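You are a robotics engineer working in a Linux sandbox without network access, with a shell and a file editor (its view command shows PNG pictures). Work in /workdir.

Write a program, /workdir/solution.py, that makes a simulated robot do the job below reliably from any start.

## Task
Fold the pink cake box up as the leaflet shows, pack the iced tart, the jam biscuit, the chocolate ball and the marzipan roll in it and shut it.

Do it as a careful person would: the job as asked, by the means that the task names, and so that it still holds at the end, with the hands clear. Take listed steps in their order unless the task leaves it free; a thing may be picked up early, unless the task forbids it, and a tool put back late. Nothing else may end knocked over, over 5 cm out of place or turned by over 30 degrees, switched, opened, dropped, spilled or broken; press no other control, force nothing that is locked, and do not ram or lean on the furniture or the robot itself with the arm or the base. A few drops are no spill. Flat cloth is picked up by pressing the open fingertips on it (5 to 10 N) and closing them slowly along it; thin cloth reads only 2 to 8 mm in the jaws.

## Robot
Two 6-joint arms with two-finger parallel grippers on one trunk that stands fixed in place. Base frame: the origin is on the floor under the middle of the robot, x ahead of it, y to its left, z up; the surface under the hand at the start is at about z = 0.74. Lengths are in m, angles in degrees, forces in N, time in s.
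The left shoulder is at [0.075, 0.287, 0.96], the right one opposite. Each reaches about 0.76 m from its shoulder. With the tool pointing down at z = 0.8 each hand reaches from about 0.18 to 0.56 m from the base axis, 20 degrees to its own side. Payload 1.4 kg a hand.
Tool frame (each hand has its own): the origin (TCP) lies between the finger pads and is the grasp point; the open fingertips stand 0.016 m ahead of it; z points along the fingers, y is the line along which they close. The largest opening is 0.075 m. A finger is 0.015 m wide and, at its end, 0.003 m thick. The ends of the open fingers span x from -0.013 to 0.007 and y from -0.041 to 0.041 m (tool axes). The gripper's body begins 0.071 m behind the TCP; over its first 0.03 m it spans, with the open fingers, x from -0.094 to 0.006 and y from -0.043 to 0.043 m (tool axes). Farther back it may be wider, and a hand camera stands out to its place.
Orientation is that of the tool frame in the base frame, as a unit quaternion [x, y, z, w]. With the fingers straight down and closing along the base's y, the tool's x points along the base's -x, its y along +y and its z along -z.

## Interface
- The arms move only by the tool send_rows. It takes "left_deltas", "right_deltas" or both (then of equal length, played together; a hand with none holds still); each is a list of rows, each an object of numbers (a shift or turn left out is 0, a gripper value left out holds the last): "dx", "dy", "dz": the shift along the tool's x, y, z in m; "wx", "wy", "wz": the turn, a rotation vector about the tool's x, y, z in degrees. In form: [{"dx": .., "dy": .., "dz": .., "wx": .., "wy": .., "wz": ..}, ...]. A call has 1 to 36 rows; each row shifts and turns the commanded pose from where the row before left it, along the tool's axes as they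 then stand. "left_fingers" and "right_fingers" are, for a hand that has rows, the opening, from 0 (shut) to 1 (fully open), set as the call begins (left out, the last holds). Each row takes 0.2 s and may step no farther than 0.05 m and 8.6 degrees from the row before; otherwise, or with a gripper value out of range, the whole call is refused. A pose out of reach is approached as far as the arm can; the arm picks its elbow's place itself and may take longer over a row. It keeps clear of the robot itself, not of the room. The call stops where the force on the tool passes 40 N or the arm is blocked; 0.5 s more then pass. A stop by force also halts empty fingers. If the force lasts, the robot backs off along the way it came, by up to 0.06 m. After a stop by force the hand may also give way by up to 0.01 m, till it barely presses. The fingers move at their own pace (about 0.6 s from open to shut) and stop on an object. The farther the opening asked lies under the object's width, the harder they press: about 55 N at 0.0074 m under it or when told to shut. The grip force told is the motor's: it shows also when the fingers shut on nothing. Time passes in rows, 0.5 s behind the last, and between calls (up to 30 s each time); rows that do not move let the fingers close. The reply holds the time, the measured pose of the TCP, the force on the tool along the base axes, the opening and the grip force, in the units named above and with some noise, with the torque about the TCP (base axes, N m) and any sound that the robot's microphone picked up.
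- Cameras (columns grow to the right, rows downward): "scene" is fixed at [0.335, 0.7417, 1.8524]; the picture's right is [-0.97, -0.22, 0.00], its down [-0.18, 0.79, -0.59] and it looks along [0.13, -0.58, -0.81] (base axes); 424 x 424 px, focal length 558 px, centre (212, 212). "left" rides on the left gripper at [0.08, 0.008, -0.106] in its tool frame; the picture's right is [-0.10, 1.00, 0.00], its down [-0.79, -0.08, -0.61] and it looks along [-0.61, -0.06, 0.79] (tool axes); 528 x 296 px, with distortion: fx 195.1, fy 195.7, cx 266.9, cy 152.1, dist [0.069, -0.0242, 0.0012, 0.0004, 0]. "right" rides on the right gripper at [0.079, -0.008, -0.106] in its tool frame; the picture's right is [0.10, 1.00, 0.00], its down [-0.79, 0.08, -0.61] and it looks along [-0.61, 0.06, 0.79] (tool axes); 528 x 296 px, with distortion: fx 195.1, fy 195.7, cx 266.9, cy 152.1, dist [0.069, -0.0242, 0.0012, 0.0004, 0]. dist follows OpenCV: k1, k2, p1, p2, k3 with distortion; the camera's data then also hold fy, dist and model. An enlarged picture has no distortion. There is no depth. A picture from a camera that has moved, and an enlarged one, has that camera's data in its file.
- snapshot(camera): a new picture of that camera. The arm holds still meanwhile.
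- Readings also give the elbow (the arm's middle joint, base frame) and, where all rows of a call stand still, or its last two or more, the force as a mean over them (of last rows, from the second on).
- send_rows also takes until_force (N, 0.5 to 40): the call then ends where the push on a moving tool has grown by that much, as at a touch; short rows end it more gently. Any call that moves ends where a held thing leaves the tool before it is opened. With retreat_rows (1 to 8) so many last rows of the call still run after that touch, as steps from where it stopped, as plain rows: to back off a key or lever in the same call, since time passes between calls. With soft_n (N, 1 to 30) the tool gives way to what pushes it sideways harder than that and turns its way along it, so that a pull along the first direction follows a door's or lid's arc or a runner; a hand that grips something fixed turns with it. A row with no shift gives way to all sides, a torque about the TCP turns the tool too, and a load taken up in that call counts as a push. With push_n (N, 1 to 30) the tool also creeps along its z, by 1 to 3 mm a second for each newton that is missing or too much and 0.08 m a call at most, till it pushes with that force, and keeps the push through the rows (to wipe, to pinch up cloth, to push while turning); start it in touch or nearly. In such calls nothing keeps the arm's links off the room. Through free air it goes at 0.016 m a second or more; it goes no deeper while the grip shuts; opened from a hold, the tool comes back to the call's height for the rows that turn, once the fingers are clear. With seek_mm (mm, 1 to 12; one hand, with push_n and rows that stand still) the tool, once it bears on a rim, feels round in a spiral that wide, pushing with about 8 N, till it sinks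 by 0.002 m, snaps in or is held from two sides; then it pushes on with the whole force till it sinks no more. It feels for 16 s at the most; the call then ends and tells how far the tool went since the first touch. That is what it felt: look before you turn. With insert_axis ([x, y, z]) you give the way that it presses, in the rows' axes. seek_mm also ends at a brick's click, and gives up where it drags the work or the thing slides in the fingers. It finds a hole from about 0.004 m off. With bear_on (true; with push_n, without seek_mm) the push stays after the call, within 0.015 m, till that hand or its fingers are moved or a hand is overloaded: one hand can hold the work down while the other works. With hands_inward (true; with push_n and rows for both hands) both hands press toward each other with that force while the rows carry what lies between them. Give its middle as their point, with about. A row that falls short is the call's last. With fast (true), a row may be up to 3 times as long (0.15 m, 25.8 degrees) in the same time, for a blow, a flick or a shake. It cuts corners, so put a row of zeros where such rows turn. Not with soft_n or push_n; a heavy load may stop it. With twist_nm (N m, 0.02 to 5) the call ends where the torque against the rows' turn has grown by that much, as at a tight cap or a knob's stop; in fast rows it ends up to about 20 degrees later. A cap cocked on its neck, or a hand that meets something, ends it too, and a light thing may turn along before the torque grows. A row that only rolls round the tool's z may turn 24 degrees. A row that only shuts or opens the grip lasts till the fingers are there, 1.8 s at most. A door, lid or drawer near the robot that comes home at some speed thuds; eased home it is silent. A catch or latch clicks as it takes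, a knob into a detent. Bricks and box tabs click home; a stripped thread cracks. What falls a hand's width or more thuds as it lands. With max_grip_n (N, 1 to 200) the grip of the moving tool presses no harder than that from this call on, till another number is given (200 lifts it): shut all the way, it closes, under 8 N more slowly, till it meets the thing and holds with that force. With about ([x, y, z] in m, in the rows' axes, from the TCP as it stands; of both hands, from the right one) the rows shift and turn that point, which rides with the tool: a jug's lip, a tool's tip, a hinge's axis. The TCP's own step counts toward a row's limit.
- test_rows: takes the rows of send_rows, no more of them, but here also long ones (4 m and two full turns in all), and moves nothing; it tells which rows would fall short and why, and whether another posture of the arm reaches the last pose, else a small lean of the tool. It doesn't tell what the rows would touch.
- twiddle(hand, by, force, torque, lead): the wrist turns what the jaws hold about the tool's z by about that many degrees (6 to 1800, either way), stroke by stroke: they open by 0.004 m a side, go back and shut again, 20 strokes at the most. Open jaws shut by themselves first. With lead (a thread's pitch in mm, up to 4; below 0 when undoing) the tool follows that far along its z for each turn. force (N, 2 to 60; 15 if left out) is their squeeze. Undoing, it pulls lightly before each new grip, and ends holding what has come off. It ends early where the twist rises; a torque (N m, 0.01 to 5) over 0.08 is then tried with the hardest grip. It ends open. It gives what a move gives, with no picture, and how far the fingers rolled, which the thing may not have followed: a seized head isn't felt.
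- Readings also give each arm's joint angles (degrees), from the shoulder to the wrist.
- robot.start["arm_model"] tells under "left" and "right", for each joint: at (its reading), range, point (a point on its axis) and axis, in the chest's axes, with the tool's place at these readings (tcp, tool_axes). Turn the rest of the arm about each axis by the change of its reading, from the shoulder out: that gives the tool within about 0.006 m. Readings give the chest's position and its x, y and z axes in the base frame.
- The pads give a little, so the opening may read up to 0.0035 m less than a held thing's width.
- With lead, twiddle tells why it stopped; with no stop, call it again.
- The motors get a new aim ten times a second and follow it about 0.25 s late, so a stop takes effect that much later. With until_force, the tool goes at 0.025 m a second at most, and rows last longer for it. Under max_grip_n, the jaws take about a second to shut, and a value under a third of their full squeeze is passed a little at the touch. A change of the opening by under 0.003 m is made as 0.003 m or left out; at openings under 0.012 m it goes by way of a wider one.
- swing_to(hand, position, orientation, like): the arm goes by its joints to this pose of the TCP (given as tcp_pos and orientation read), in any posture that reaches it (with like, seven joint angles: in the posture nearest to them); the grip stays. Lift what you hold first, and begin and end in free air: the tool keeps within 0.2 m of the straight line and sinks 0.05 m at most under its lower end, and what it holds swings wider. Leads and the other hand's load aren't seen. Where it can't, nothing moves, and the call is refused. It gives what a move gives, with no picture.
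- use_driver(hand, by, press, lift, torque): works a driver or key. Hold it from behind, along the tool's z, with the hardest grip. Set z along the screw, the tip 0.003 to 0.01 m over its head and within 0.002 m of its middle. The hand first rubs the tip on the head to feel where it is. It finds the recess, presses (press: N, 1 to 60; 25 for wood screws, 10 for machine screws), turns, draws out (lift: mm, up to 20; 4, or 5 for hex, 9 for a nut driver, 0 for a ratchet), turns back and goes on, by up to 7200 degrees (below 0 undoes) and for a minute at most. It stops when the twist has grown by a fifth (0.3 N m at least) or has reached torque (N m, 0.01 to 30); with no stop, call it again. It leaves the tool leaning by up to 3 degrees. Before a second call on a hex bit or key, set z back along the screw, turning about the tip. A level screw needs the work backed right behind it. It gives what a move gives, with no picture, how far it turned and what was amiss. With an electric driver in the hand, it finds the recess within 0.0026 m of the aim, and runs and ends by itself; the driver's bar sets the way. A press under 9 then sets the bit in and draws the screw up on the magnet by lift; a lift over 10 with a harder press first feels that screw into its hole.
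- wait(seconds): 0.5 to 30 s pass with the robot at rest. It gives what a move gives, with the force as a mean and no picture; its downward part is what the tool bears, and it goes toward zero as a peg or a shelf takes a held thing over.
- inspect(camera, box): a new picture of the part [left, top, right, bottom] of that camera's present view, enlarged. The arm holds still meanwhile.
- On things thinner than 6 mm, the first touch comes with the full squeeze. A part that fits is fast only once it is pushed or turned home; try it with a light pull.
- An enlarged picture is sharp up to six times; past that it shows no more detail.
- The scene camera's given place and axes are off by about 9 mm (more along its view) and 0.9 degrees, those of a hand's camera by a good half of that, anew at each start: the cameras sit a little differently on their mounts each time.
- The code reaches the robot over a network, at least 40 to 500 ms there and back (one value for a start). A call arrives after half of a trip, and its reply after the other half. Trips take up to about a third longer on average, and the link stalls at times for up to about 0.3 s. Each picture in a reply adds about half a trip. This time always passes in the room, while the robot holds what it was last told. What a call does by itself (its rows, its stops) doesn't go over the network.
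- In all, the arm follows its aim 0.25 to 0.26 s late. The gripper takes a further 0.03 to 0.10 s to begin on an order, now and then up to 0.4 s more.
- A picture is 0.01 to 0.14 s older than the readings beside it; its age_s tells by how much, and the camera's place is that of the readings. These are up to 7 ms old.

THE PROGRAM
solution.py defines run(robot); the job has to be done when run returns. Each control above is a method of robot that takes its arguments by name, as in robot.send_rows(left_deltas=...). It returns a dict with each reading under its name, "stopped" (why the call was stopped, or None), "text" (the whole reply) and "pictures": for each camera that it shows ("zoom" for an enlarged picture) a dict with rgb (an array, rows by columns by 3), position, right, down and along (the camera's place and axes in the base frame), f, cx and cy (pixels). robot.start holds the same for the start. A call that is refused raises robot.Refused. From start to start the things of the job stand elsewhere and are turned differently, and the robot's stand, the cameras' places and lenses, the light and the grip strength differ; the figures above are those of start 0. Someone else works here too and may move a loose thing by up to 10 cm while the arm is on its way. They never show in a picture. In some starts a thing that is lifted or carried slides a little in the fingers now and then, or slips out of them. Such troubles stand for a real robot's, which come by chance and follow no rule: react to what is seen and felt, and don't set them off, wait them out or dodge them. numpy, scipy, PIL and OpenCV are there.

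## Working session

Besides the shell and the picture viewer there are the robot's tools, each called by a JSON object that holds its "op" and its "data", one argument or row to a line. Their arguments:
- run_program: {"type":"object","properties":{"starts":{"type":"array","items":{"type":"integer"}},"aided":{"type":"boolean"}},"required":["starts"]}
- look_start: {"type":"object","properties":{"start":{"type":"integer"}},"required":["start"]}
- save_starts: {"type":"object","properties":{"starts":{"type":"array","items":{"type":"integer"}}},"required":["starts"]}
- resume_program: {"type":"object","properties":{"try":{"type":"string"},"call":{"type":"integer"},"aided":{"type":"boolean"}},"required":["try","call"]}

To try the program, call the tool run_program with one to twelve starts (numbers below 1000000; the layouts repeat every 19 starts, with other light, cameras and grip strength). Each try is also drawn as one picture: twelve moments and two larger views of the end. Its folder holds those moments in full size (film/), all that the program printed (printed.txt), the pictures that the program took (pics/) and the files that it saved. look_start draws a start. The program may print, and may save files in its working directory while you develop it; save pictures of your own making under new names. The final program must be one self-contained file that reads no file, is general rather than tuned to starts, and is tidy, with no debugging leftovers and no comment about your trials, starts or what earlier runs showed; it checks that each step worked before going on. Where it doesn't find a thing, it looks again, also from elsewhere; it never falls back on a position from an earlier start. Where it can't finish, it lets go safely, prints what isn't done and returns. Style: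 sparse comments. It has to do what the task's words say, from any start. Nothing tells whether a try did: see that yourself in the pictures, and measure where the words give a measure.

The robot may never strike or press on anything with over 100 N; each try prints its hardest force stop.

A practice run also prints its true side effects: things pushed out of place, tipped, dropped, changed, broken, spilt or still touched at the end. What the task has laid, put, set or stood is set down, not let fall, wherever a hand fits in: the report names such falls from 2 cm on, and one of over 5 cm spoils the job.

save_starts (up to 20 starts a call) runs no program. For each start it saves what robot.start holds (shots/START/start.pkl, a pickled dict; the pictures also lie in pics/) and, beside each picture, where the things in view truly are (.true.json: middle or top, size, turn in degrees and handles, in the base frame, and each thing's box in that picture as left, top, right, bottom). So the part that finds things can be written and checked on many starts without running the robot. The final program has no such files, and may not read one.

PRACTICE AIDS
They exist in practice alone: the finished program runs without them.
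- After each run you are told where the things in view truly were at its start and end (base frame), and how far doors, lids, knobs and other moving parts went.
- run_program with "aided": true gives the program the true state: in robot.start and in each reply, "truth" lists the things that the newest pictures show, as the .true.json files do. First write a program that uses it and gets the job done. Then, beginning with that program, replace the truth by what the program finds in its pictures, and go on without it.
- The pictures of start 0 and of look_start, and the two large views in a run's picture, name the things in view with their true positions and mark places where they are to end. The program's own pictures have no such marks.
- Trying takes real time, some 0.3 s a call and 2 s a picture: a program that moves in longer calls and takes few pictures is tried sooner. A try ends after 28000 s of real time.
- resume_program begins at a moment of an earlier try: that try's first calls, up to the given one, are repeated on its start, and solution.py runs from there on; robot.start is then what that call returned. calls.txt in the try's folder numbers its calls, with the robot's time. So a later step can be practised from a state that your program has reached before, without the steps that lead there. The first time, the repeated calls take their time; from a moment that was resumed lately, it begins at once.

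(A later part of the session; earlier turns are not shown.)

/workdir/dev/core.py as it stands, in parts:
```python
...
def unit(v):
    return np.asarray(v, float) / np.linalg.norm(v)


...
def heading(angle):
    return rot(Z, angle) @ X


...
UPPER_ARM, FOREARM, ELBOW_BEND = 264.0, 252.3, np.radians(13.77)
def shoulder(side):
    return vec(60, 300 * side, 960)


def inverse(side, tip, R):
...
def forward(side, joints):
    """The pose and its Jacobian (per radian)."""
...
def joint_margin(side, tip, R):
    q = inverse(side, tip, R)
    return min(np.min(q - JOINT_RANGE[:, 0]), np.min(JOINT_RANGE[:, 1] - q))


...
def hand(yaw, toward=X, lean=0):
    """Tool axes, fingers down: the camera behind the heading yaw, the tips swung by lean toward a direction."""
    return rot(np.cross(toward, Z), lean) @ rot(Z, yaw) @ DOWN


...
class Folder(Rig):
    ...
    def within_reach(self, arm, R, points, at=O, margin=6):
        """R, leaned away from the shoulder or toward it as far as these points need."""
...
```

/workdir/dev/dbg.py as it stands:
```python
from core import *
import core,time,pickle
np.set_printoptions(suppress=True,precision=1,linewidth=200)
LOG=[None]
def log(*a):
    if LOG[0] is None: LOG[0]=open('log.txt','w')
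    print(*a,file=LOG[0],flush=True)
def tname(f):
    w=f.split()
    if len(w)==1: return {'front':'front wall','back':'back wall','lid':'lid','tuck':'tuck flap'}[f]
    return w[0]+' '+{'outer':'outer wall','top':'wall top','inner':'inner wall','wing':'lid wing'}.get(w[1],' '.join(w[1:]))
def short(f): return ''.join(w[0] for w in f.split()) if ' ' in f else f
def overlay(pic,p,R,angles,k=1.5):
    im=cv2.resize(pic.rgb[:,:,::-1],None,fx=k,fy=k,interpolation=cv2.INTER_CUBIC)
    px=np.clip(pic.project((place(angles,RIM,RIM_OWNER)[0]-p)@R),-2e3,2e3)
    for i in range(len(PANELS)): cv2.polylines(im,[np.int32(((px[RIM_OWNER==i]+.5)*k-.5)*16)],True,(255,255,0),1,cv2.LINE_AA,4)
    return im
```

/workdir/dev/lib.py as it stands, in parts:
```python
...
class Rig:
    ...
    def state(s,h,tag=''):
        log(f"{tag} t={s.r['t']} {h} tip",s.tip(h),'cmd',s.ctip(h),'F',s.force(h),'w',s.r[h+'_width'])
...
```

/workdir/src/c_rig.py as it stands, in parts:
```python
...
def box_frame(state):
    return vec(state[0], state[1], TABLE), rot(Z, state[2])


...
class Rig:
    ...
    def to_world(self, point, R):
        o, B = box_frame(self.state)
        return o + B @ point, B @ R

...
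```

```bash
cd /workdir; cat > dev/colfit.py <<'E'
import sys; sys.path.insert(0,'/workdir/dev')
from dbg import *
import re
from scipy.optimize import least_squares
def frames(side,joints):
    q=np.radians(joints); out=heading(-side*joints[0]); across=np.cross(Z,out)
    link=lambda a: out*np.sin(a)+Z*np.cos(a)
    F=lambda p,a:(p,np.c_[link(a+np.pi/2),across*side,link(a)])
    pitch=q[1]+q[2]+q[3]; p2=shoulder(side)+20*out; p3=p2+UPPER_ARM*link(q[1]); p4=p3+FOREARM*link(q[1]+q[2]-ELBOW_BEND); p5=p4+74*link(pitch)
    lean=side*(q[4]-np.pi/2); x0,z=link(pitch+np.pi/2),link(pitch)*np.cos(lean)+across*np.sin(lean)
    tip,R,_=forward(side,joints)
    fr=[F(p2,q[1]),F(p3,q[1]+q[2]-ELBOW_BEND),F(p4,pitch),(p5,np.c_[x0,np.cross(z,x0)*side,z]),(tip,R*[1,side,1])]
    return np.array([f[0] for f in fr]),np.array([f[1] for f in fr])
def segd(a,b,c,d):
    u=b-a;v=d-c;w=a-c
    A=(u*u).sum(-1)+1e-6;B=(u*v).sum(-1);C=(v*v).sum(-1)+1e-6;D=(u*w).sum(-1);E=(v*w).sum(-1)
    s=np.clip((B*E-C*D)/(A*C-B*B+1e-6),0,1); t=np.clip((B*s+E)/C,0,1); s=np.clip((B*t-D)/A,0,1)
    return np.linalg.norm(w+u*s[...,None]-v*t[...,None],axis=-1)
def load(files):
    bd=[];fr=[];body=[];bfree=[]
    for f in files:
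      for Q,m,t in pickle.load(open(f,'rb')):
        ms=re.findall(r'(left|right) hand would fall short: [^(]*\(row (\d+): ([^;]*); short by ([\d.]+) m and ([\d.]+)',t)
        if not ms: fr.append((Q[1][-1],Q[-1][-1])); bfree+=[(1,Q[1][-1]),(-1,Q[-1][-1])]; continue
        k=min(int(x[1]) for x in ms); ms=[x for x in ms if int(x[1])==k]; k-=1
        if k<2: continue
        s=1 if ms[0][0]=='left' else -1
        step=np.linalg.norm(forward(s,Q[s][k])[0]-forward(s,Q[s][k-1])[0]); fr_=np.clip(1-float(ms[0][3])*1000/max(step,1e-3),0,1) if (step>3 and (m!=2 or 'body' in ms[0][2])) else .5
        q={z:Q[z][k-1]+(Q[z][k]-Q[z][k-1])*fr_ for z in(1,-1)}
        if 'other' in ms[0][2]: bd.append((q[1],q[-1]))
        else: body.append((s,q[s]))
    return bd,fr,body,bfree
def pre(L): return [tuple(np.array(x) for x in zip(*[frames(s,l[i]) for l in L])) for i,s in enumerate((1,-1))]
if __name__=='__main__':
    bd,fr,body,bfree=load(['dev/col1.pkl']); print(len(bd),len(fr),len(body))
    B,F=pre(bd),pre(fr)
    own=[1,2,3,4,4,4,4]
    x0=np.array([[0,0,0,0,0,252,50],[0,0,0,0,0,74,45],[0,0,0,44,0,30,45],[0,0,-140,0,0,-90,45],[0,0,-80,0,0,-15,25],[80,0,-122,40,0,-122,30],[-50,-30,-80,-50,30,-80,35]],float)
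    def clr(x,D,full=False):
        x=x.reshape(-1,7); P=[]
        for o,R in D: P.append([o[:,own]+np.einsum('nkij,kj->nki',R[:,own],x[:,j:j+3]) for j in(0,3)])
        d=segd(P[0][0][:,:,None],P[0][1][:,:,None],P[1][0][:,None],P[1][1][:,None])-x[:,6][:,None]-x[:,6]
        return d if full else d.min((1,2))
    res=lambda x:np.r_[clr(x,B),np.minimum(clr(x,F),0),(x-x0.ravel())*0.08]
    r=least_squares(res,x0.ravel(),loss='soft_l1',f_scale=4,max_nfev=60)
    print(r.x.reshape(-1,7).round()); c=clr(r.x,B); print(np.percentile(c,[1,5,25,50,75,95,99]),np.sort(clr(r.x,F))[:8])
    d=clr(r.x,B,True).reshape(len(c),-1).argmin(1); print(np.bincount(d,minlength=len(own)**2).reshape(len(own),-1))
    np.save('dev/caps.npy',r.x.reshape(-1,7))
E
time python3 dev/colfit.py
```

```text
653 460 245
[[  15.  -74.   18.  -37.   -8.  346.    4.]
 [ -18.  -17.   12.  -87.   -6.   77.   19.]
 [ -12.  -22.   22.   62.    7.   23.    9.]
 [ -15.  -76. -110.   71.  137.  -74.    2.]
 [ -11.  -81.  -62.  -45.  286.   22.    3.]
 [ 108.   15. -143.   69.   -9. -148.    9.]
 [ -81.  -73.  -82. -106.   23. -129.    5.]]
[-15.1 -10.1  -3.5   0.7   4.9  12.8  18.2] [-27.7 -22.4 -22.  -21.6 -19.1 -17.1 -15.2 -13.9]
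[[ 39  43   0   1   1   4   6]
 [ 33 149  10  11  13  13  38]
 [  0  45   0   2   1  12   2]
 [  1  16   1   5   7   3  14]
 [  0  11   0   8  20   1  10]
 [  2  36   8   2   1   2   2]
 [  1  34   1   9  11   3  21]]
real	0m15.641s
user	0m17.747s
sys	0m2.537s
```

```bash
cd /workdir; cat > dev/colfit2.py <<'E'
from colfit import *
bd,fr,body,bfree=load(['dev/col1.pkl']); B,F=pre(bd),pre(fr)
def clr(x,D,own,full=False):
    x=x.reshape(-1,7); P=[]
    for o,R in D: P.append([o[:,own]+np.einsum('nkij,kj->nki',R[:,own],x[:,j:j+3]) for j in(0,3)])
    d=segd(P[0][0][:,:,None],P[0][1][:,:,None],P[1][0][:,None],P[1][1][:,None])-x[:,6][:,None]-x[:,6]
    return d if full else d.min((1,2))
own=[0,1,1,2,3,4,4,4,4,4]
x0=np.array([[0,0,0,0,0,264,40],[0,0,0,0,0,252,30],[0,-20,252,0,20,252,30],[0,0,0,0,0,74,30],[0,0,0,44,0,20,30],[0,0,-160,0,0,-90,30],[-20,-30,-70,0,-38,-5,12],[-20,30,-70,0,38,-5,12],[80,0,-122,40,0,-122,22],[-70,-30,-90,-70,30,-90,25]],float)
print(np.percentile(clr(x0,B,own),[1,5,25,50,75,95,99]),np.sort(clr(x0,F,own))[:8])
x=x0.ravel()
for w in (2,0.5,0.2):
    res=lambda x:np.r_[clr(x,B,own),np.minimum(clr(x,F,own),0),(x-x0.ravel())*w]
    x=least_squares(res,x,loss='soft_l1',f_scale=6,max_nfev=25).x
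    c=clr(x,B,own); print(np.percentile(c,[1,5,25,50,75,95,99]),np.sort(clr(x,F,own))[:8])
print(x.reshape(-1,7).round())
d=clr(x,B,own,True).reshape(len(c),-1).argmin(1); print(np.bincount(d,minlength=len(own)**2).reshape(len(own),-1))
E
time python3 dev/colfit2.py
```

```text
[-38.3 -26.7  -1.9  18.2  38.6  63.6  76.7] [-59.2 -58.8 -57.5 -52.6 -49.6 -47.3 -45.6 -44.6]
[-18.7 -10.1  -3.3   0.5   4.9  10.5  17.4] [-51.1 -43.6 -42.9 -41.8 -38.1 -33.  -26.1 -25.1]
[-13.8  -8.3  -2.8   0.4   4.   10.8  18.9] [-40.4 -37.9 -32.3 -19.  -17.7 -12.6 -12.6 -12.3]
[-12.8  -8.3  -2.7   0.4   3.7  10.9  18.3] [-39.  -34.2 -31.8 -15.2 -14.9 -12.2 -10.5 -10.3]
[[  -5.    2.    0.   -4.  -17.  268.   42.]
 [  22.    7.    1.   17.  -42.  270.    6.]
 [ -27.  -41.  265.   24.  -34.  245.   12.]
 [ -72.   -4.   39.  -74.   -8.   81.   24.]
 [  -7.  -35.   23.   43.  -19.   36.    2.]
 [  -7.    7. -156.   21.   -2.  -55.   -0.]
 [ -19.  -64.  -91.   28.  -70.   23.    3.]
 [ -25.   33.  -88.   40.   41.    9.    4.]
 [ 100.    1. -145.   19.   -4. -115.    6.]
 [ -82.  -72.  -94. -109.   54.  -83.    3.]]
[[  0   0   2   5   0   0   0   0   0   0]
 [  0   0   0  38   0   0   1   0   0   2]
 [  1   0   0  42   0   0   1   0   1   2]
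 [  3  22  14 166  19   0  19   1  22  39]
 [  0   0   0  49   0   0   0   0   4   2]
 [  0   0   0   0   0   0   3   2   0   5]
 [  0   0   0  15   0   4   6  11   4  21]
 [  0   0   0   1   0   1   4   0   0   2]
 [  0   0   1  43   2   2   2   1   2   0]
 [  0   0   0  30   0   0   8   3   7  18]]
real	1m1.972s
user	0m56.696s
sys	0m12.275s
```

```bash
cd /workdir; cat > dev/colfit3.py <<'E'
from colfit import *
bd,fr,body,bfree=load(['dev/col1.pkl'])
np.set_printoptions(precision=0)
for s in (1,-1):
    L=[q for z,q in body if z==s]; print(s,len(L))
    for q in L[:14]:
        o,R=frames(s,q); print(q,'elbow',o[1],'p4',o[2],'p5',o[3],'tip',o[4],'cam',o[4]+R[4]@[80,0,-122])
E
python3 dev/colfit3.py; python3 -c "
import pickle,numpy as np
s=pickle.load(open('/workdir/shots/0/start.pkl','rb'))
print(s['arm_model']['left'])"
```

```text
1 167
[ 36.  12. 141.  31.  84. -36.] elbow [ 120.  255. 1218.] p4 [ 254.  157. 1028.] p5 [251. 159. 955.] tip [217. 191. 773.] cam [207. 274. 892.]
[ 40.  -8. 137.  55.  89.  28.] elbow [  47.  311. 1221.] p4 [ 222.  165. 1112.] p5 [ 218.  168. 1038.] tip [162. 182. 860.] cam [ 92. 195. 987.]
[ 59.  20. 111.  54.  94.  12.] elbow [ 116.  206. 1208.] p4 [ 231.   14. 1092.] p5 [ 228.   20. 1018.] tip [202.  74. 841.] cam [145. 118. 967.]
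[-41.  10. 136.  47.  81. -64.] elbow [ 109.  344. 1220.] p4 [ 250.  468. 1051.] p5 [237. 457. 979.] tip [185. 424. 802.] cam [118. 486. 916.]
[  62.   15.  127.   41.   86. -112.] elbow [ 101.  222. 1215.] p4 [ 193.   45. 1061.] p5 [191.  49. 987.] tip [218.  55. 801.] cam [308.  61. 915.]
[ 55.  27. 110.  56.  86.  51.] elbow [ 141.  184. 1194.] p4 [ 263.   11. 1057.] p5 [253.  25. 985.] tip [176.  55. 816.] cam [120.  40. 950.]
[  3. -26. 138.  76.  78.  99.] elbow [ -35.  304. 1198.] p4 [ 214.  293. 1159.] p5 [ 203.  294. 1085.] tip [182. 216. 916.] cam [ 212.  161. 1048.]
[ 39.   2. 140.  39.  84. -42.] elbow [  84.  281. 1224.] p4 [ 236.  155. 1066.] p5 [235. 156. 992.] tip [213. 188. 809.] cam [211. 275. 926.]
[-11.   4. 147.  32.  87.   3.] elbow [  99.  307. 1223.] p4 [ 268.  339. 1038.] p5 [265. 338. 964.] tip [216. 318. 784.] cam [142. 306. 910.]
[ 33.  -7. 142.  46.  93.  83.] elbow [  50.  306. 1222.] p4 [ 231.  190. 1091.] p5 [ 230.  191. 1017.] tip [202. 167. 833.] cam [151.  98. 951.]
[ 53.  18. 130.  32.  89.  37.] elbow [ 122.  218. 1211.] p4 [ 231.   75. 1034.] p5 [231.  75. 960.] tip [186.  84. 778.] cam [111. 108. 901.]
[ 61.  -5. 134.  51.  88.  60.] elbow [  58.  303. 1223.] p4 [ 168.  103. 1115.] p5 [ 169.  103. 1041.] tip [120. 101. 860.] cam [ 43. 105. 984.]
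[ 52.   6. 126.  59.  97.  54.] elbow [  89.  263. 1223.] p4 [ 227.   89. 1102.] p5 [ 218.  100. 1030.] tip [169. 142. 853.] cam [ 92. 111. 974.]
[ 45.   6. 147.  15.  93.  -9.] elbow [  93.  267. 1223.] p4 [ 211.  149. 1034.] p5 [223. 138. 961.] tip [231. 152. 774.] cam [162. 229. 877.]
-1 78
[ 64.  41.  88.  55.  84. -15.] elbow [ 145. -126. 1159.] p4 [ 245.   80. 1053.] p5 [243.  75. 979.] tip [212.  30. 800.] cam [211. -47. 924.]
[ 65.  46.  84.  46.  87. -58.] elbow [ 148. -110. 1144.] p4 [ 243.   96. 1034.] p5 [245. 101. 960.] tip [266.  79. 775.] cam [312.   3. 890.]
[ 62.  33. 103.  44.  90. -89.] elbow [ 136. -154. 1181.] p4 [ 235.   34. 1044.] p5 [234.  33. 970.] tip [273.  11. 787.] cam [343. -27. 910.]
[ 61.  26. 127.  -7.  79. -88.] elbow [ 127. -180. 1197.] p4 [ 206.  -38. 1004.] p5 [226.  -2. 942.] tip [284.  84. 786.] cam [343. -18. 872.]
[ 75.  66.  50.  47. 108. -69.] elbow [ 129.  -49. 1069.] p4 [ 194.  190. 1019.] p5 [199. 211. 948.] tip [299. 218. 790.] cam [314. 143. 914.]
[ 75.  52.  70.  48. 114.   4.] elbow [ 120.  -81. 1123.] p4 [ 184.  151. 1047.] p5 [188. 164. 974.] tip [254. 133. 802.] cam [174.  53. 894.]
[ 71.  36. 100.  17.  98. -31.] elbow [ 119. -133. 1172.] p4 [ 189.   66. 1035.] p5 [199.  97. 968.] tip [258. 122. 792.] cam [242.   4. 875.]
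[ 80.  69.  41.  36. 122. -29.] elbow [ 104.  -38. 1056.] p4 [ 145.  210. 1027.] p5 [152. 250. 966.] tip [274. 278. 826.] cam [220. 158. 889.]
[ 73.  51.  81.  30. 102. -90.] elbow [ 126.  -85. 1126.] p4 [ 191.  129. 1009.] p5 [197. 151. 939.] tip [291. 177. 778.] cam [329. 122. 908.]
[ 78.  64.  61.  20. 116. -18.] elbow [ 113.  -49. 1077.] p4 [162. 181. 987.] p5 [171. 223. 926.] tip [272. 259. 772.] cam [215. 137. 828.]
[ 61.  38. 102.  35. 111. 106.] elbow [ 148. -142. 1169.] p4 [ 247.   37. 1022.] p5 [251.  43. 948.] tip [287.  55. 764.] cam [193. 123. 852.]
[ 70.  29. 102.  51. 108. -11.] elbow [ 111. -159. 1190.] p4 [ 186.   50. 1072.] p5 [185.  47. 998.] tip [228. -22. 829.] cam [182. -83. 953.]
[  71.   54.   98.    5.  130. -102.] elbow [ 136.  -78. 1113.] p4 [190.  81. 925.] p5 [199. 109. 857.] tip [359. 109. 758.] cam [327.  76. 897.]
[ 68.  58.  66.  50. 101. 113.] elbow [ 153.  -74. 1099.] p4 [ 244.  144. 1011.] p5 [246. 150. 937.] tip [255. 184. 753.] cam [175. 241. 861.]
{'at': [40.75, 10.33, 0.0, 85.6, 84.0, 90.05, 40.61], 'range': [[-148.0, 173.0], [-88.0, 118.0], [0.0, 0.0], [2.0, 175.0], [-88.0, 88.0], [2.0, 178.0], [-118.0, 118.0]], 'point': [[0.06, 0.3, -0.0409], [0.0751, 0.2869, 0.0], [0.0751, 0.2869, 0.0], [0.111, 0.256, 0.2597], [0.3003, 0.0929, 0.2941], [0.3303, 0.0671, 0.2201], [0.3005, 0.0929, 0.1848]], 'axis': [[0.0, 0.0, -1.0], [0.6527, 0.7576, 0.0], [0.0, 0.0, 0.0], [0.6527, 0.7576, 0.0], [0.6527, 0.7576, 0.0], [0.7576, -0.6527, 0.0012], [-0.0015, 0.0001, 1.0]], 'slides': [False, False, False, False, False, False, False], 'tcp': [0.2567, 0.093, 0.0537], 'tool_axes': [[-1.0, 0.0024, -0.0015], [0.0024, 1.0, -0.0001], [0.0015, -0.0001, -1.0]]}
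```

```bash
cd /workdir; cat > dev/colfit3.py <<'E'
from colfit import *
bd,fr,body,bfree=load(['dev/col1.pkl'])
def pre1(L):
    o,R=(np.array(x) for x in zip(*[frames(s,q) for s,q in L])); m=np.array([[1,s,1] for s,_ in L])
    return o*m[:,None],R*m[:,None,:,None]
B,F=pre1(body),pre1(bfree)
own=[0,1,2,3,4,4]
a0=np.array([[0,0,0,0,0,264,40],[0,0,0,0,0,252,30],[-30,0,0,-50,0,74,30],[0,0,0,30,0,40,30],[-60,0,-100,0,0,-20,25],[90,0,-135,40,0,-122,15]],float)
b0=np.array([[60,100,800,60,100,1050,80],[60,-100,800,60,-100,1050,80],[40,0,900,40,300,900,70],[60,300,850,60,300,1000,110]],float)
x0=np.r_[a0,b0].ravel()
def clr(x,D,full=False):
    x=x.reshape(-1,7); a,b=x[:len(own)],x[len(own):]; o,R=D
    P=[o[:,own]+np.einsum('nkij,kj->nki',R[:,own],a[:,j:j+3]) for j in(0,3)]
    d=segd(P[0][:,:,None],P[1][:,:,None],b[None,None,:,:3],b[None,None,:,3:6])-a[:,6][:,None]-b[:,6]
    d[:,0,2:]=999
    return d if full else d.min((1,2))
print(np.percentile(clr(x0,B),[1,5,25,50,75,95,99]),np.sort(clr(x0,F))[:8])
x=x0
for w in (1,0.3,0.1):
    res=lambda x:np.r_[clr(x,B),np.minimum(clr(x,F),0),(x-x0)*w]
    x=least_squares(res,x,loss='soft_l1',f_scale=6,max_nfev=40).x
    c=clr(x,B); print(np.percentile(c,[1,5,25,50,75,95,99]),np.sort(clr(x,F))[:8])
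print(x.reshape(-1,7).round())
d=clr(x,B,True).reshape(len(c),-1).argmin(1); print(np.bincount(d,minlength=len(own)*len(b0)).reshape(len(own),-1))
E
time python3 dev/colfit3.py
```

```text
[-91.2 -69.7 -42.5 -16.3  11.   38.5  53.3] [-93.3 -86.3 -81.6 -76.  -72.8 -71.4 -69.7 -67.9]
[-24.7  -8.3  -0.5   0.3   1.7   8.3  21.8] [-12.3 -10.9  -9.5  -7.7  -4.3  -3.3  -2.9  -2.5]
[-4.8 -1.4 -0.2  0.3  0.8  1.3  2.9] [-3.9 -2.1 -1.8 -1.7 -1.7 -1.5 -1.4 -1.4]
[-3.8 -1.1 -0.2  0.3  0.7  1.2  3. ] [-2.9 -1.7 -1.5 -1.4 -1.4 -1.3 -1.  -0.8]
[[ -21.   -1.   -3.   47.   95.  254.   55.]
 [  -1.    0.   -0.   -4.    0.  252.   24.]
 [ -29.    2.   -0.  -47.   16.   74.   13.]
 [   0.    0.    0.   20.   -2.   38.   23.]
 [ -62.   21.  -90.  -12.    4.  -58.    7.]
 [  79.   -1. -139.   40.    0. -122.  -27.]
 [  56.  102.  798.  -33.  210.  947.   75.]
 [  56. -104.  800.   49. -108. 1050.   42.]
 [  34.    0.  888.   39.  300.  898.   35.]
 [ 114.  329.  824.   45.  295.  986.   95.]]
[[238   0   0   0]
 [  0   0   0   0]
 [  0   1   0   0]
 [  0   0   0   0]
 [  0   1   1   2]
 [  0   0   0   2]]
real	0m28.022s
user	0m33.524s
sys	0m2.873s
```

```bash
cd /workdir; cat > dev/colfit4.py <<'E'
from colfit import *
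bd,fr,body,bfree=load(['dev/col1.pkl'])
Q=np.array([q for s,q in body]); F=np.array([q for s,q in bfree])
im=np.full((420,840,3),255,np.uint8)
for A,c in((F,(0,160,0)),(Q,(0,0,255))):
    for q in A:
        cv2.circle(im,(int((q[0]+50)*3),int(400-(q[1]+30)*3)),2,c,-1); cv2.circle(im,(420+int((q[2]-20)*3),int(400-(q[1]+30)*3)),2,c,-1)
cv2.imwrite('tmp/b.png',im)
for a in range(30,90,5):
    m=(Q[:,0]>=a)&(Q[:,0]<a+5); 
    if m.any(): print(a,m.sum(),np.percentile(Q[m,0],50).round(),np.percentile(Q[m,1],[0,25,50,75,100]).round())
E
python3 dev/colfit4.py
```

```text
30 7 32.0 [-42.  -5.   2.  17.  29.]
35 6 38.0 [-8. -5.  0.  6. 12.]
40 8 43.0 [-32. -14.   9.  13.  28.]
45 12 48.0 [-4.  1.  8. 15. 32.]
50 25 53.0 [-27.   6.  14.  22.  41.]
55 25 58.0 [-54.  12.  19.  28.  36.]
60 33 62.0 [-5. 23. 30. 41. 59.]
65 30 68.0 [-21.  30.  34.  51.  69.]
70 24 72.0 [-36.  39.  53.  59.  66.]
75 7 76.0 [-24.  39.  46.  53.  64.]
80 3 81.0 [-15.  27.  69.  69.  70.]
85 2 89.0 [-16.  -8.  -1.   6.  13.]
```

View /workdir/tmp/b.png

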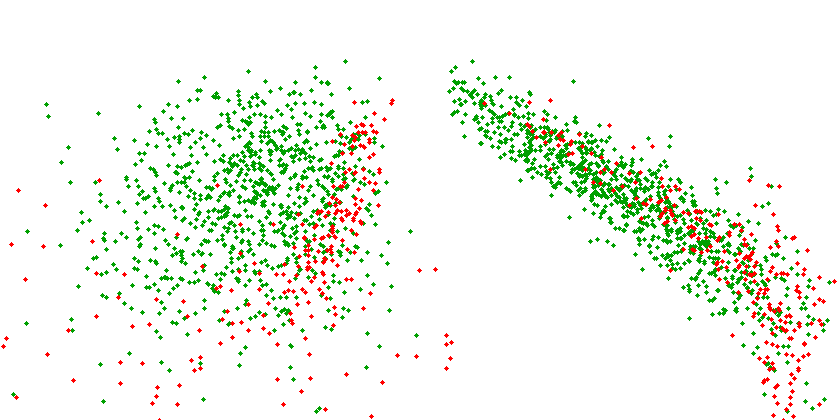

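```bash
cd /workdir; sed -i 's/a0=np.array(\[\[0,0,0,0,0,264,40\]/a0=np.array([[0,0,200,0,0,264,40]/; s/res=lambda x:np.r_\[clr(x,B),np.minimum(clr(x,F),0),(x-x0)\*w\]/res=lambda x:np.r_[clr(x,B),np.minimum(clr(x,F)-3,0),(x-x0)*w*np.r_[[3]*7,[1]*(len(x)-7)]]/; s/for w in (1,0.3,0.1)/for w in (1,0.3,0.15)/' dev/colfit3.py; python3 dev/colfit3.py
```

```text
[-91.2 -69.7 -42.  -15.8  12.3  38.5  53.3] [-93.3 -86.3 -81.6 -76.  -71.4 -69.7 -68.5 -67.6]
[-6.9 -1.   1.1  1.7  2.7  5.5 15.6] [-10.5  -9.9  -9.1  -8.9  -7.8  -6.5  -4.4  -2.9]
[-7.1 -0.6  1.5  1.8  2.5  4.1 11.7] [-8.1 -6.5 -4.1 -4.  -2.4 -0.5  0.2  0.4]
[-7.2 -0.9  1.5  1.8  2.5  4.1 11.2] [-8.3 -6.4 -2.3 -2.2 -2.1 -0.3 -0.3  0.3]
[[ -22.   12.  139.   -0.    0.  264.   50.]
 [  -3.    0.   -0.  -11.    0.  252.   14.]
 [ -29.    1.   -0.  -41.   14.   74.    1.]
 [   0.    0.    0.   16.    1.   41.   13.]
 [ -59.    1. -101.    3.    5.  -27.  -28.]
 [  74.   -1. -132.   40.    0. -122.  -33.]
 [   9.  116.  794.   73.  285.  962.   88.]
 [  56. -103.  800.   51. -107. 1050.   51.]
 [  31.    0.  894.   38.  300.  899.   56.]
 [  60.  300.  850.   53.  301.  994.  100.]]
[[240   0   0   0]
 [  0   0   0   0]
 [  0   0   0   0]
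 [  1   0   0   1]
 [  2   0   0   0]
 [  0   0   0   1]]
```

```bash
cd /workdir; sed -i 's/d\[:,0,2:\]=999/d[:,0]=999/' dev/colfit3.py; python3 dev/colfit3.py
```

```text
[-91.2 -66.9 -29.6  -5.4  18.   39.7  53.3] [-93.3 -86.3 -81.6 -76.  -71.4 -69.7 -63.3 -61.4]
[-34.4 -14.   -0.9   2.    4.5  11.8  32.1] [-32.5 -18.8 -16.1 -15.4 -14.  -12.6 -11.9 -11.1]
[-20.3 -10.8  -0.1   2.1   4.8  10.4  18.5] [-35.2 -16.  -12.1 -11.3  -9.7  -8.   -6.   -5. ]
[-20.3 -10.7  -0.1   2.1   4.8  10.4  18.5] [-35.2 -15.9 -12.1 -11.2  -9.7  -8.   -6.   -5. ]
[[   0.    0.  200.    0.    0.  264.   40.]
 [ 112.  -59.    1.   -1.   47.  241.   25.]
 [ -28.    3.   -0.  -46.   15.   77.   10.]
 [  -0.    2.   -0.   28.   10.   40.    4.]
 [ -32.   31.  -92.  -51.   -7.    2.   13.]
 [  77.    7. -138.   49.   -7. -119.  -23.]
 [  54.  -25.  821.   61.  240. 1058.   35.]
 [  55. -103.  800.   49. -104. 1053.   42.]
 [  11.   -7.  912.   34.  300.  901.    1.]
 [ 121.  376.  776.   65.  293.  945.  103.]]
[[  0   0   0   0]
 [199   0   0   0]
 [  0   2   0   0]
 [  0   0   0   1]
 [  5   0   0  25]
 [  2   0   0  11]]
```

```bash
cd /workdir; cat > dev/colfit4.py <<'E'
from colfit import *
bd,fr,body,bfree=load(['dev/col1.pkl'])
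im=np.full((420,1260,3),255,np.uint8)
for A,c in((bfree,(0,160,0)),(body,(0,0,255))):
    for s,q in A:
        o,R=frames(s,q); o=o*[1,s,1]
        for k,p in enumerate((o[2],o[3],(o[1]+o[2])/2)):
            cv2.circle(im,(int(420*k+210-p[1]*.4),int(410-p[0]*.7)),2,c,-1)
for k in range(3):
    for x in range(100,600,100): cv2.line(im,(420*k,int(410-x*.7)),(420*k+415,int(410-x*.7)),(200,200,200))
    for y in range(-400,500,100): cv2.line(im,(int(420*k+210-y*.4),0),(int(420*k+210-y*.4),420),(200,200,200) if y else 0)
cv2.imwrite('tmp/b.png',im)
E
python3 dev/colfit4.py
```

```text
(no output)
```

View /workdir/tmp/b.png

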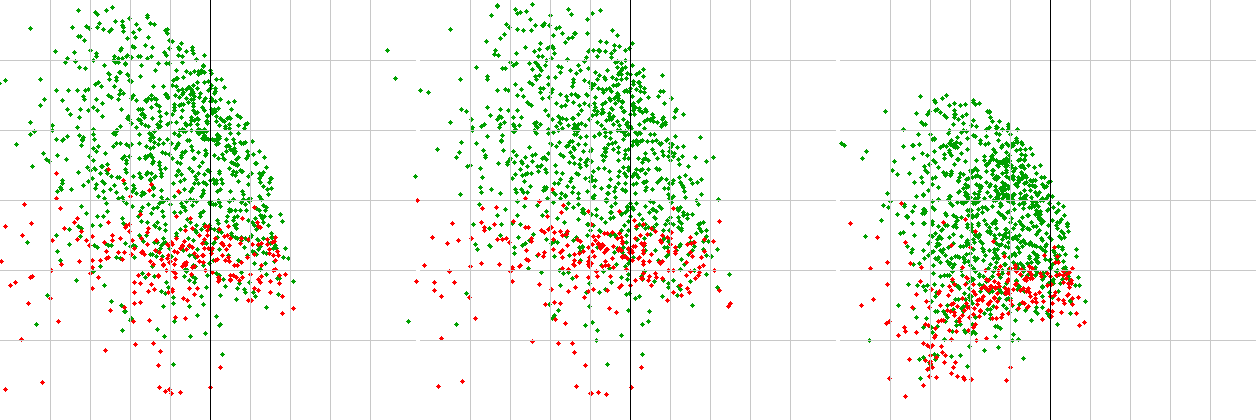

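```bash
cd /workdir; cat > dev/colfit4.py <<'E'
from colfit import *
bd,fr,body,bfree=load(['dev/col1.pkl'])
def feat(s,q):
    o,R=frames(s,q); t=lambda p:o[4]+R[4]@p
    P=dict(p4=o[2],p5=o[3],tip=o[4],cam=t([90,0,-135]),fl=t([-88,0,-70]),el=o[1],mot=o[2]+R[2]@[-72,0,60])
    f={}
    for k,p in P.items():
        f[k+'x']=p[0]; f[k+'z']=p[2]; f[k+'y']=p[1]*s; f[k+'r']=np.linalg.norm((p-shoulder(s))[:2]); f[k+'c']=np.linalg.norm(p[:2])
    for i in range(6): f[f'q{i+1}']=q[i]
    f['minx']=min(P[k][0] for k in('p4','p5','tip','cam','fl')); return f
B=[feat(*x) for x in body];F=[feat(*x) for x in bfree]
for k in B[0]:
    b=np.array([x[k] for x in B]); f=np.array([x[k] for x in F]); r=np.subtract(*np.percentile(b,[75,25]))/np.subtract(*np.percentile(f,[75,25]))
    if r<.55: print(k,np.percentile(b,[5,25,50,75,95,100]),np.percentile(f,[0,1,5,25,50]))
E
python3 dev/colfit4.py
```

```text
p4x [ 93.5 189.  216.9 241.5 279.4 344.2] [ 64.7 123.2 183.5 280.8 359.7]
p5x [ 95.6 191.2 219.7 242.8 270.2 314.5] [ 65.5 126.2 193.2 287.1 366.4]
p5c [177.8 225.4 254.1 309.1 479.5 609.3] [ 85.7 156.9 220.5 319.8 402.9]
tipx [125.2 194.7 218.2 266.5 314.7 358.7] [ 58.3 138.9 212.  290.1 362.4]
flx [114.8 196.9 224.9 269.9 337.1 362.5] [ 15.9 135.3 199.3 309.9 387.5]
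elz [1095.6 1174.9 1203.  1218.6 1223.8 1224. ] [ 993.3 1024.8 1056.2 1122.9 1166.7]
motx [115.5 218.8 259.3 285.9 332.9 378.3] [ 66.7 148.6 215.8 331.8 421.3]
minx [ 36.5 122.5 166.1 191.7 217.1 226.9] [  2.2  72.1 133.2 220.  295.7]
```

```bash
cd /workdir; cat > dev/design.py <<'E'
from colfit import *
OWN=[0,1,1,2,3,4,4,4,4,4]
CAPS=np.array([[-5,2,0,-4,-17,268,42],[22,7,1,17,-42,270,6],[-27,-41,265,24,-34,245,12],[-72,-4,39,-74,-8,81,24],[-7,-35,23,43,-19,36,2],[-7,7,-156,21,-2,-55,0],[-19,-64,-91,28,-70,23,3],[-25,33,-88,40,41,9,4],[100,1,-145,19,-4,-115,6],[-82,-72,-94,-109,54,-83,3]],float)
def caps(side,pose):
    o,R=frames(side,inverse(side,*pose)); return [o[OWN]+np.einsum('kij,kj->ki',R[OWN],CAPS[:,j:j+3]) for j in(0,3)]
def clear(pl,pr):
    a,b=caps(1,pl),caps(-1,pr); return (segd(a[0][:,None],a[1][:,None],b[0][None],b[1][None])-CAPS[:,6][:,None]-CAPS[:,6]).min()
def minx(side,pose):
    o,R=frames(side,inverse(side,*pose)); return min(o[2][0],o[3][0],o[4][0],(o[4]+R[4]@[90,0,-135])[0],(o[4]+R[4]@[-88,0,-70])[0])
class Fake:
    start=pickle.load(open('/workdir/shots/0/start.pkl','rb'))
def rig(x=375,y=210,yaw=0):
    g=Folder(Fake()); g.state[:3]=x,y,yaw; return g
def W(g,p,R,at=O): return g.to_world(np.array(p,float)-R@at,R)
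def pins(g,arm,work,points,yaws=range(-180,180,30),top=4,extra=(0,)):
    out=[]
    for p in points:
        best=[]
        for y in yaws:
          for e in extra:
            o,B=box_frame(g.state); outward=B.T@unit((o+B@vec(*p)-shoulder(arm.side))*[1,1,0])
            try: R=g.within_reach(arm,hand(y,outward,e),[vec(*p),vec(*p)+60*Z])
            except Failure: continue
            P=W(g,p,R); c=min(clear(w,P) if arm is g.right else clear(P,w) for w in work)
            best.append((round(c),y,round(np.degrees(np.arccos(-R[2,2]))),round(minx(arm.side,P))))
        print(p,sorted(best,reverse=True)[:top])
E
cat > dev/d1.py <<'E'
from design import *
g=rig()
for yaw in (90,-90):
  for v in (-40,50):
    R=hand(yaw,X,5); at=pad(R,-X)
    work=[W(g,p,R,at) for p in((-118,v,0),(-118,v,50),(-60,v,35),(-30,v,20))]
    print('work',yaw,v,[round(joint_margin(1,*w)) for w in work],[round(minx(1,w)) for w in work])
    pins(g,g.right,work,[(0,-170,0),(0,-117,0),(30,-70,0),(85,-60,0),(150,-60,0),(200,-50,0),(190,0,0)],top=3)
E
python3 dev/d1.py; python3 -c "
import json,glob
for f in glob.glob('shots/0/pics/*.true.json')+glob.glob('shots/7/pics/*.true.json'):
    d=json.load(open(f)); d=d if isinstance(d,list) else d.get('things',d)
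    for t in d:
        if 'lid' in t['name'] or 'tuck' in t['name']: print(t['name'],t.get('shut_open'),t.get('handles'))
" | sort -u | head
```

```text
work 90 -40 [7, 7, 11, 12] [273, 273, 331, 360]
(0, -170, 0) [(19, 0, 0, 285), (14, -60, 0, 330), (10, 30, 0, 297)]
(0, -117, 0) [(4, -30, 0, 297), (-1, -60, 0, 330), (-6, 0, 4, 279)]
(30, -70, 0) [(0, -60, 6, 351), (-2, -30, 12, 310), (-11, 0, 16, 293)]
(85, -60, 0) [(1, 0, 26, 335), (1, -60, 16, 390), (-1, 30, 28, 347)]
(150, -60, 0) [(35, 0, 36, 387), (16, 30, 38, 401), (8, -30, 32, 398)]
(200, -50, 0) [(37, 30, 50, 443), (34, 0, 48, 427), (26, 60, 48, 445)]
(190, 0, 0) [(12, -60, 46, 447), (-19, 150, 46, 403)]
work 90 50 [26, 29, 29, 29] [272, 272, 330, 360]
(0, -170, 0) [(87, 0, 0, 285), (65, 30, 0, 297), (59, -30, 0, 297)]
(0, -117, 0) [(44, 0, 4, 279), (25, 30, 6, 289), (22, -60, 0, 330)]
(30, -70, 0) [(17, 0, 16, 293), (15, 30, 18, 304), (9, 90, 18, 356)]
(85, -60, 0) [(32, 30, 28, 347), (30, 60, 28, 380), (14, 0, 26, 335)]
(150, -60, 0) [(56, 60, 38, 428), (50, -30, 32, 398), (46, 90, 36, 414)]
(200, -50, 0) [(91, 0, 48, 427), (86, -30, 44, 433), (76, -60, 38, 465)]
(190, 0, 0) [(47, -60, 46, 447), (-2, 150, 46, 403)]
work -90 -40 [41, 44, 55, 57] [275, 275, 332, 362]
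(0, -170, 0) [(-10, -30, 0, 297), (-12, 150, 0, 299), (-14, 60, 0, 330)]
(0, -117, 0) [(-5, 120, 0, 331), (-5, 90, 4, 364), (-8, 150, 0, 299)]
(30, -70, 0) [(-2, 150, 8, 323), (-5, 90, 18, 356), (-6, 120, 14, 346)]
(85, -60, 0) [(-10, 150, 18, 370), (-12, 120, 22, 375), (-17, 30, 28, 347)]
(150, -60, 0) [(-9, 150, 26, 409), (-10, 120, 32, 407), (-10, 90, 36, 414)]
(200, -50, 0) [(7, -60, 38, 465), (5, -30, 44, 433), (-1, 120, 42, 426)]
(190, 0, 0) [(-13, 150, 46, 403), (-14, -60, 46, 447)]
work -90 50 [30, 33, 45, 43] [273, 273, 331, 360]
(0, -170, 0) [(62, -30, 0, 297), (45, 0, 0, 285), (19, -60, 0, 330)]
(0, -117, 0) [(11, -30, 0, 297), (4, 0, 4, 279), (-2, -60, 0, 330)]
(30, -70, 0) [(-2, -60, 6, 351), (-3, -30, 12, 310), (-9, 0, 16, 293)]
(85, -60, 0) [(25, 0, 26, 335), (4, 30, 28, 347), (-4, -60, 16, 390)]
(150, -60, 0) [(44, 0, 36, 387), (38, 30, 38, 401), (24, 60, 38, 428)]
(200, -50, 0) [(68, 30, 50, 443), (67, 0, 48, 427), (47, 60, 48, 445)]
(190, 0, 0) [(24, -60, 46, 447), (-17, 150, 46, 403)]
pink cake box lid [90.0, 0.0] None
pink cake box right lid wing [90.0, 0.0] [[0.443, -0.023, 0.741]]
```

```bash
cd /workdir; cat > dev/d1.py <<'E'
from design import *
g=rig()
for yaw in (90,-90):
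  for lean in (15,30):
    v=60
    R=rot(np.cross(-Y,Z),lean)@hand(yaw,X,5); at=pad(R,-X)
    work=[W(g,p,R,at) for p in((-118,v,0),(-118,v,50),(-60,v,35),(-30,v,20))]
    print('work',yaw,lean,[round(joint_margin(1,*w)) for w in work],[round(minx(1,w)) for w in work])
    pins(g,g.right,work,[(-30,-70,0),(40,-70,0),(40,0,0),(150,-60,0)],top=3,extra=(0,30))
E
python3 dev/d1.py
```

```text
work 90 15 [28, 31, 39, 38] [277, 277, 334, 364]
(-30, -70, 0) [(43, 30, 30, 236), (35, 150, 30, 241), (25, 120, 30, 255)]
(40, -70, 0) [(41, 60, 20, 344), (40, 60, 30, 335), (40, 30, 30, 302)]
(40, 0, 0) [(17, 0, 30, 290), (15, 0, 28, 292), (6, -30, 24, 306)]
(150, -60, 0) [(79, -30, 32, 398), (79, -30, 32, 398), (65, -60, 30, 429)]
work 90 30 [34, 35, 48, 46] [278, 278, 336, 366]
(-30, -70, 0) [(69, 60, 30, 270), (55, 120, 30, 255), (55, 90, 30, 274)]
(40, -70, 0) [(66, 60, 30, 335), (57, 120, 30, 314), (57, 90, 30, 333)]
(40, 0, 0) [(18, 0, 30, 290), (17, 0, 28, 292), (10, 150, 30, 307)]
(150, -60, 0) [(79, -30, 32, 398), (79, -30, 32, 398), (78, -60, 30, 429)]
work -90 15 [26, 30, 35, 34] [270, 270, 328, 358]
(-30, -70, 0) [(40, -30, 30, 231), (23, 0, 30, 222), (13, 0, 8, 245)]
(40, -70, 0) [(44, -30, 30, 296), (32, 0, 30, 287), (27, -30, 12, 320)]
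(40, 0, 0) [(18, 0, 30, 290), (13, 0, 28, 292), (9, 30, 32, 303)]
(150, -60, 0) [(71, 0, 36, 387), (71, 0, 36, 387), (52, 30, 38, 401)]
work -90 30 [23, 23, 25, 26] [276, 276, 333, 362]
(-30, -70, 0) [(74, -30, 30, 231), (60, 0, 30, 222), (39, 150, 30, 241)]
(40, -70, 0) [(79, -30, 30, 296), (60, 0, 30, 287), (57, 0, 18, 301)]
(40, 0, 0) [(24, 30, 32, 303), (24, 30, 32, 303), (17, 60, 32, 337)]
(150, -60, 0) [(91, 0, 36, 387), (91, 0, 36, 387), (80, -30, 32, 398)]
```

```bash
cd /workdir; cat dev/ortho.py; ls -t tmp | head -30; cat lay2.py | head -30
```

```text
import sys,json
from viz import *
from vis import outlines
ims=[]
for s in range(19):
    xs=np.arange(1.05,0.1,-0.004); ys=np.arange(0.7,-0.55,-0.004); YY,XX=np.meshgrid(ys,xs); P=np.dstack([XX,YY,np.full_like(XX,0.74)])
    out=np.zeros(XX.shape+(3,),np.uint8); T={}
    for cam in ('left','right','scene'):
        c=load(f'../shots/{s}/pics/000_{cam}.png')
        for t in json.load(open(f'../shots/{s}/pics/000_{cam}.true.json'))['things']: T[t['name']]=t
        d=P-c['position']; z=d@c['along']; uv=proj(c,P).astype(np.float32)-.5; H,W=c['rgb'].shape[:2]
        r=np.hypot(d@c['right'],d@c['down'])/np.maximum(z,1e-3)
        ok=(z>0.02)&(r<1.6)&(uv[...,0]>0)&(uv[...,0]<W-1)&(uv[...,1]>0)&(uv[...,1]<H-1)
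        im=cv2.remap(c['rgb'][:,:,::-1].copy(),uv[...,0],uv[...,1],cv2.INTER_LINEAR)
        if cam=='scene': ok&=(im.max(2)>75)|(out.max(2)==0)
        out[ok]=im[ok]
    px=lambda p:(int((0.7-p[1])/0.004),int((1.05-p[0])/0.004))
    b=T['pink cake box']; B=rot(Z,b['yaw']+90)
    for n,Q in outlines({}).items(): cv2.polylines(out,[np.array([px(q) for q in Q@B.T+b['centre']])],True,(255,0,255),1)
    for y in (0.3,-0.3): cv2.circle(out,px((0.06,y)),int(0.486/0.004),(0,255,0),1)
    cv2.line(out,px((0.1,0)),px((1.05,0)),(255,255,0),1)
    cv2.putText(out,str(s),(3,14),0,0.5,(0,255,255),2); ims.append(out)
ims.append(np.zeros_like(out))
cv2.imwrite('../tmp/a.png',np.vstack([np.hstack(ims[i:i+5]) for i in range(0,20,5)]))
b.png
a.png
cal.pkl
blank.png
c.png
import json,pickle,numpy as np,collections
D=collections.defaultdict(list)
for s in range(19):
    T={}
    for c in ('scene','left','right'):
        for t in json.load(open(f'shots/{s}/pics/000_{c}.true.json'))['things']: T[t['name']]=t
    b=T['pink cake box']; a=np.radians(b['yaw']+90); R=np.array([[np.cos(a),-np.sin(a),0],[np.sin(a),np.cos(a),0],[0,0,1]])
    o=np.array(b['centre'])
    for n,t in T.items():
        if n.startswith('pink'):
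            f=lambda p:R.T@(np.array(p)-o)
            if 'pivot' in t: D[n].append(np.r_[f(t['centre'])[:2],f(t['pivot']),R.T@t['axis'],f(t['handles'][0])[:2] if 'handles' in t else [np.nan]*2,t['shut_open'],t['now']])
            elif 'top' in t: D[n].append(np.r_[f(t['top']),t['size']])
np.set_printoptions(suppress=True,precision=4,linewidth=200)
for n,v in D.items(): print(n[14:].ljust(18),len(v),np.mean(v,0))
```

```bash
cd /workdir/dev; python3 ortho.py; cd ..; python3 -c "
import cv2; im=cv2.imread('tmp/a.png'); print(im.shape)"
```

```text
(952, 1565, 3)
```

View /workdir/tmp/a.png

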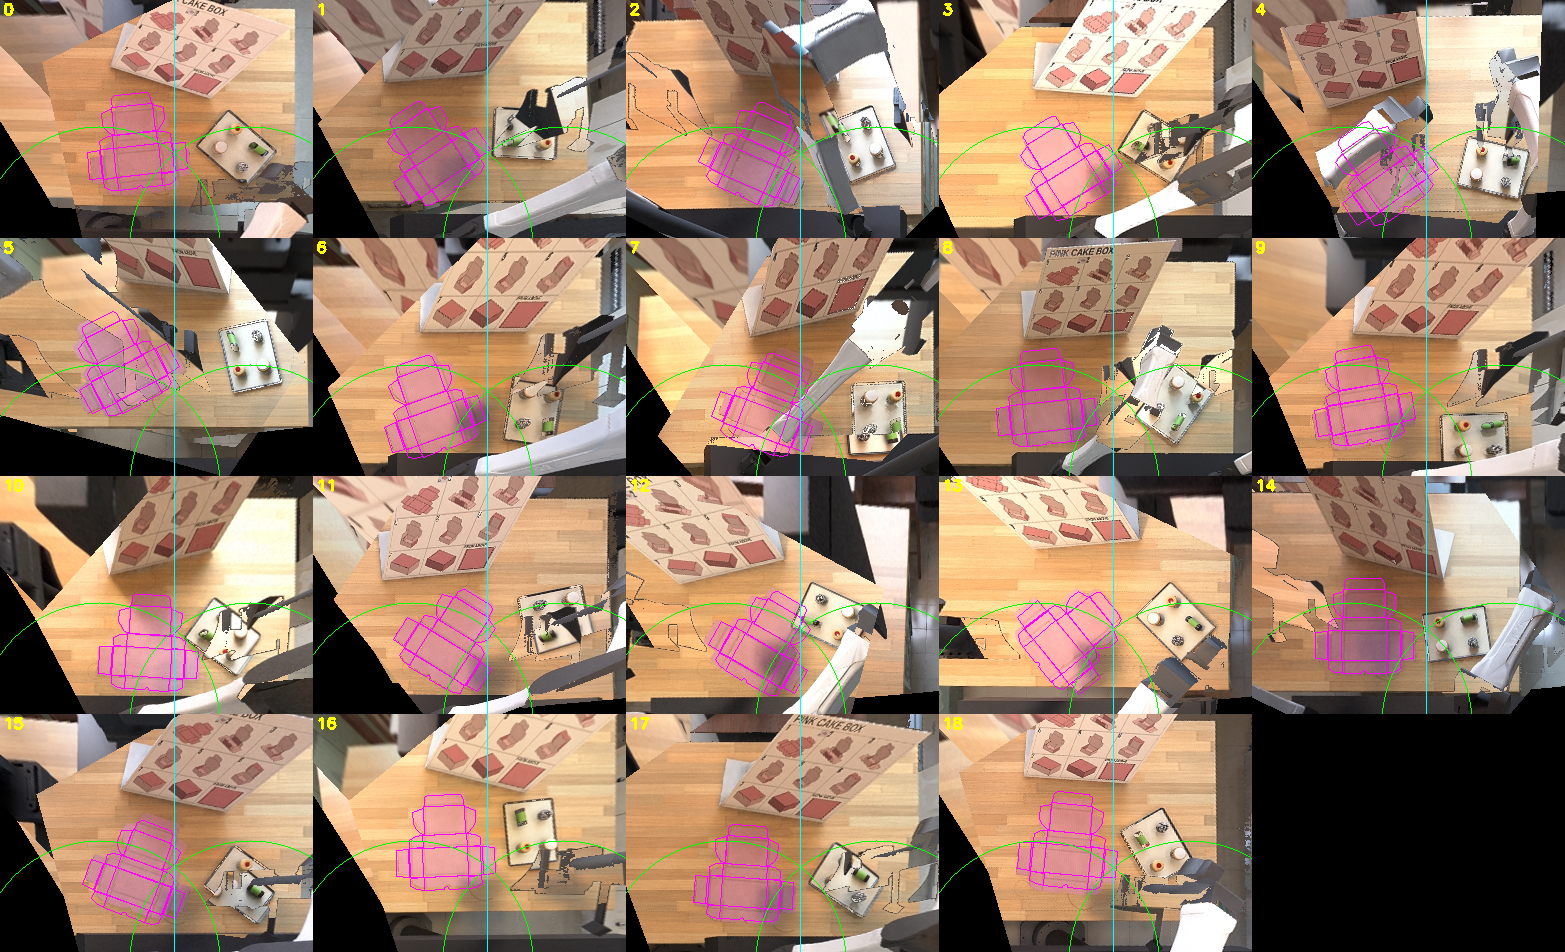

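```bash
cd /workdir; cat > dev/colfit5.py <<'E'
from colfit import *
bd,fr,body,bfree=load(['dev/col1.pkl'])
def pre2(L):
    out=pre(L)
    for (o,R),s in zip(out,(1,-1)): R[:,:,:,1]*=s if MIRROR==0 else 1
    return out
for MIRROR in (1,0):
  B,F=pre2(bd),pre2(fr)
  own=[1,1,1,1,2,2,2,4,4,4,4,4,4,4,4]
  x0=np.array([[0,0,0,45],[0,0,90,30],[0,0,170,30],[0,0,252,38],[-45,0,70,35],[0,0,75,30],[-40,0,20,25],[-44,0,-160,32],[-44,0,-110,35],[-50,45,-80,25],[-50,-45,-80,25],[85,0,-130,22],[35,0,-120,15],[-10,38,-20,15],[-10,-38,-20,15]],float)
  def clr(x,D,full=False):
    x=x.reshape(-1,4); P=[o[:,own]+np.einsum('nkij,kj->nki',R[:,own],x[:,:3]) for o,R in D]
    d=np.linalg.norm(P[0][:,:,None]-P[1][:,None],axis=-1)-x[:,3][:,None]-x[:,3]
    return d if full else d.min((1,2))
  x=x0.ravel(); print(np.percentile(clr(x,B),[1,5,25,50,75,95,99]),np.sort(clr(x,F))[:8])
  for w in (2,0.6,0.25):
    res=lambda x:np.r_[clr(x,B),np.minimum(clr(x,F),0),(x-x0.ravel())*w]
    x=least_squares(res,x,loss='soft_l1',f_scale=6,max_nfev=25).x
  c=clr(x,B); print(np.percentile(c,[1,5,25,50,75,95,99]),np.sort(clr(x,F))[:8])
  d=clr(x,B,True).reshape(len(c),-1).argmin(1); n=np.bincount(d,minlength=len(own)**2).reshape(len(own),-1)
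  print(np.c_[own,x.reshape(-1,4).round(),n.sum(0)+n.sum(1)].astype(int).tolist())
E
time python3 dev/colfit5.py
```

```text
[-35.3 -20.   -0.1  12.9  21.3  35.8  42.9] [-66.1 -56.5 -53.3 -52.3 -52.2 -51.6 -49.5 -49.4]
[-18.9 -11.2  -3.9   0.8   4.8  13.5  25.2] [-43.8 -40.5 -30.7 -28.6 -24.8 -23.8 -21.5 -19.6]
[[1, 12, 7, -7, 63, 12], [1, 4, 6, 112, 12, 4], [1, 0, -10, 154, 16, 9], [1, -5, -28, 255, 28, 99], [2, -72, -6, 81, 28, 588], [2, 7, -2, 78, -2, 0], [2, -73, 5, 31, 24, 165], [4, -50, -16, -154, 21, 75], [4, -39, 14, -101, 10, 13], [4, -35, 46, -63, 8, 8], [4, -81, -56, -85, 14, 120], [4, 87, 6, -132, 15, 99], [4, 10, -25, -120, 7, 47], [4, -10, 37, -45, 15, 13], [4, -1, -65, -55, 9, 54]]
[-35.3 -20.   -0.1  12.9  21.3  35.8  42.9] [-66.1 -56.5 -53.3 -52.3 -52.2 -51.6 -49.5 -49.4]
[-13.7  -9.6  -3.7   0.5   5.   12.5  21.9] [-69.  -60.4 -56.  -49.3 -42.8 -41.4 -35.9 -29.7]
[[1, -17, 6, -16, 69, 10], [1, 0, -38, 71, 7, 5], [1, 17, 14, 178, 18, 15], [1, -4, 0, 261, 43, 110], [2, -78, 0, 81, 28, 531], [2, -4, 1, 100, 25, 47], [2, -88, 0, 38, 17, 167], [4, -56, -4, -157, 21, 49], [4, -41, 1, -110, 11, 7], [4, -69, 55, -84, 15, 82], [4, -89, -52, -84, 12, 80], [4, 83, 2, -136, 12, 95], [4, 14, -11, -119, 6, 23], [4, -17, 55, -43, 14, 36], [4, -13, -60, -75, 7, 49]]
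real	1m3.971s
user	0m59.845s
sys	0m17.021s
```

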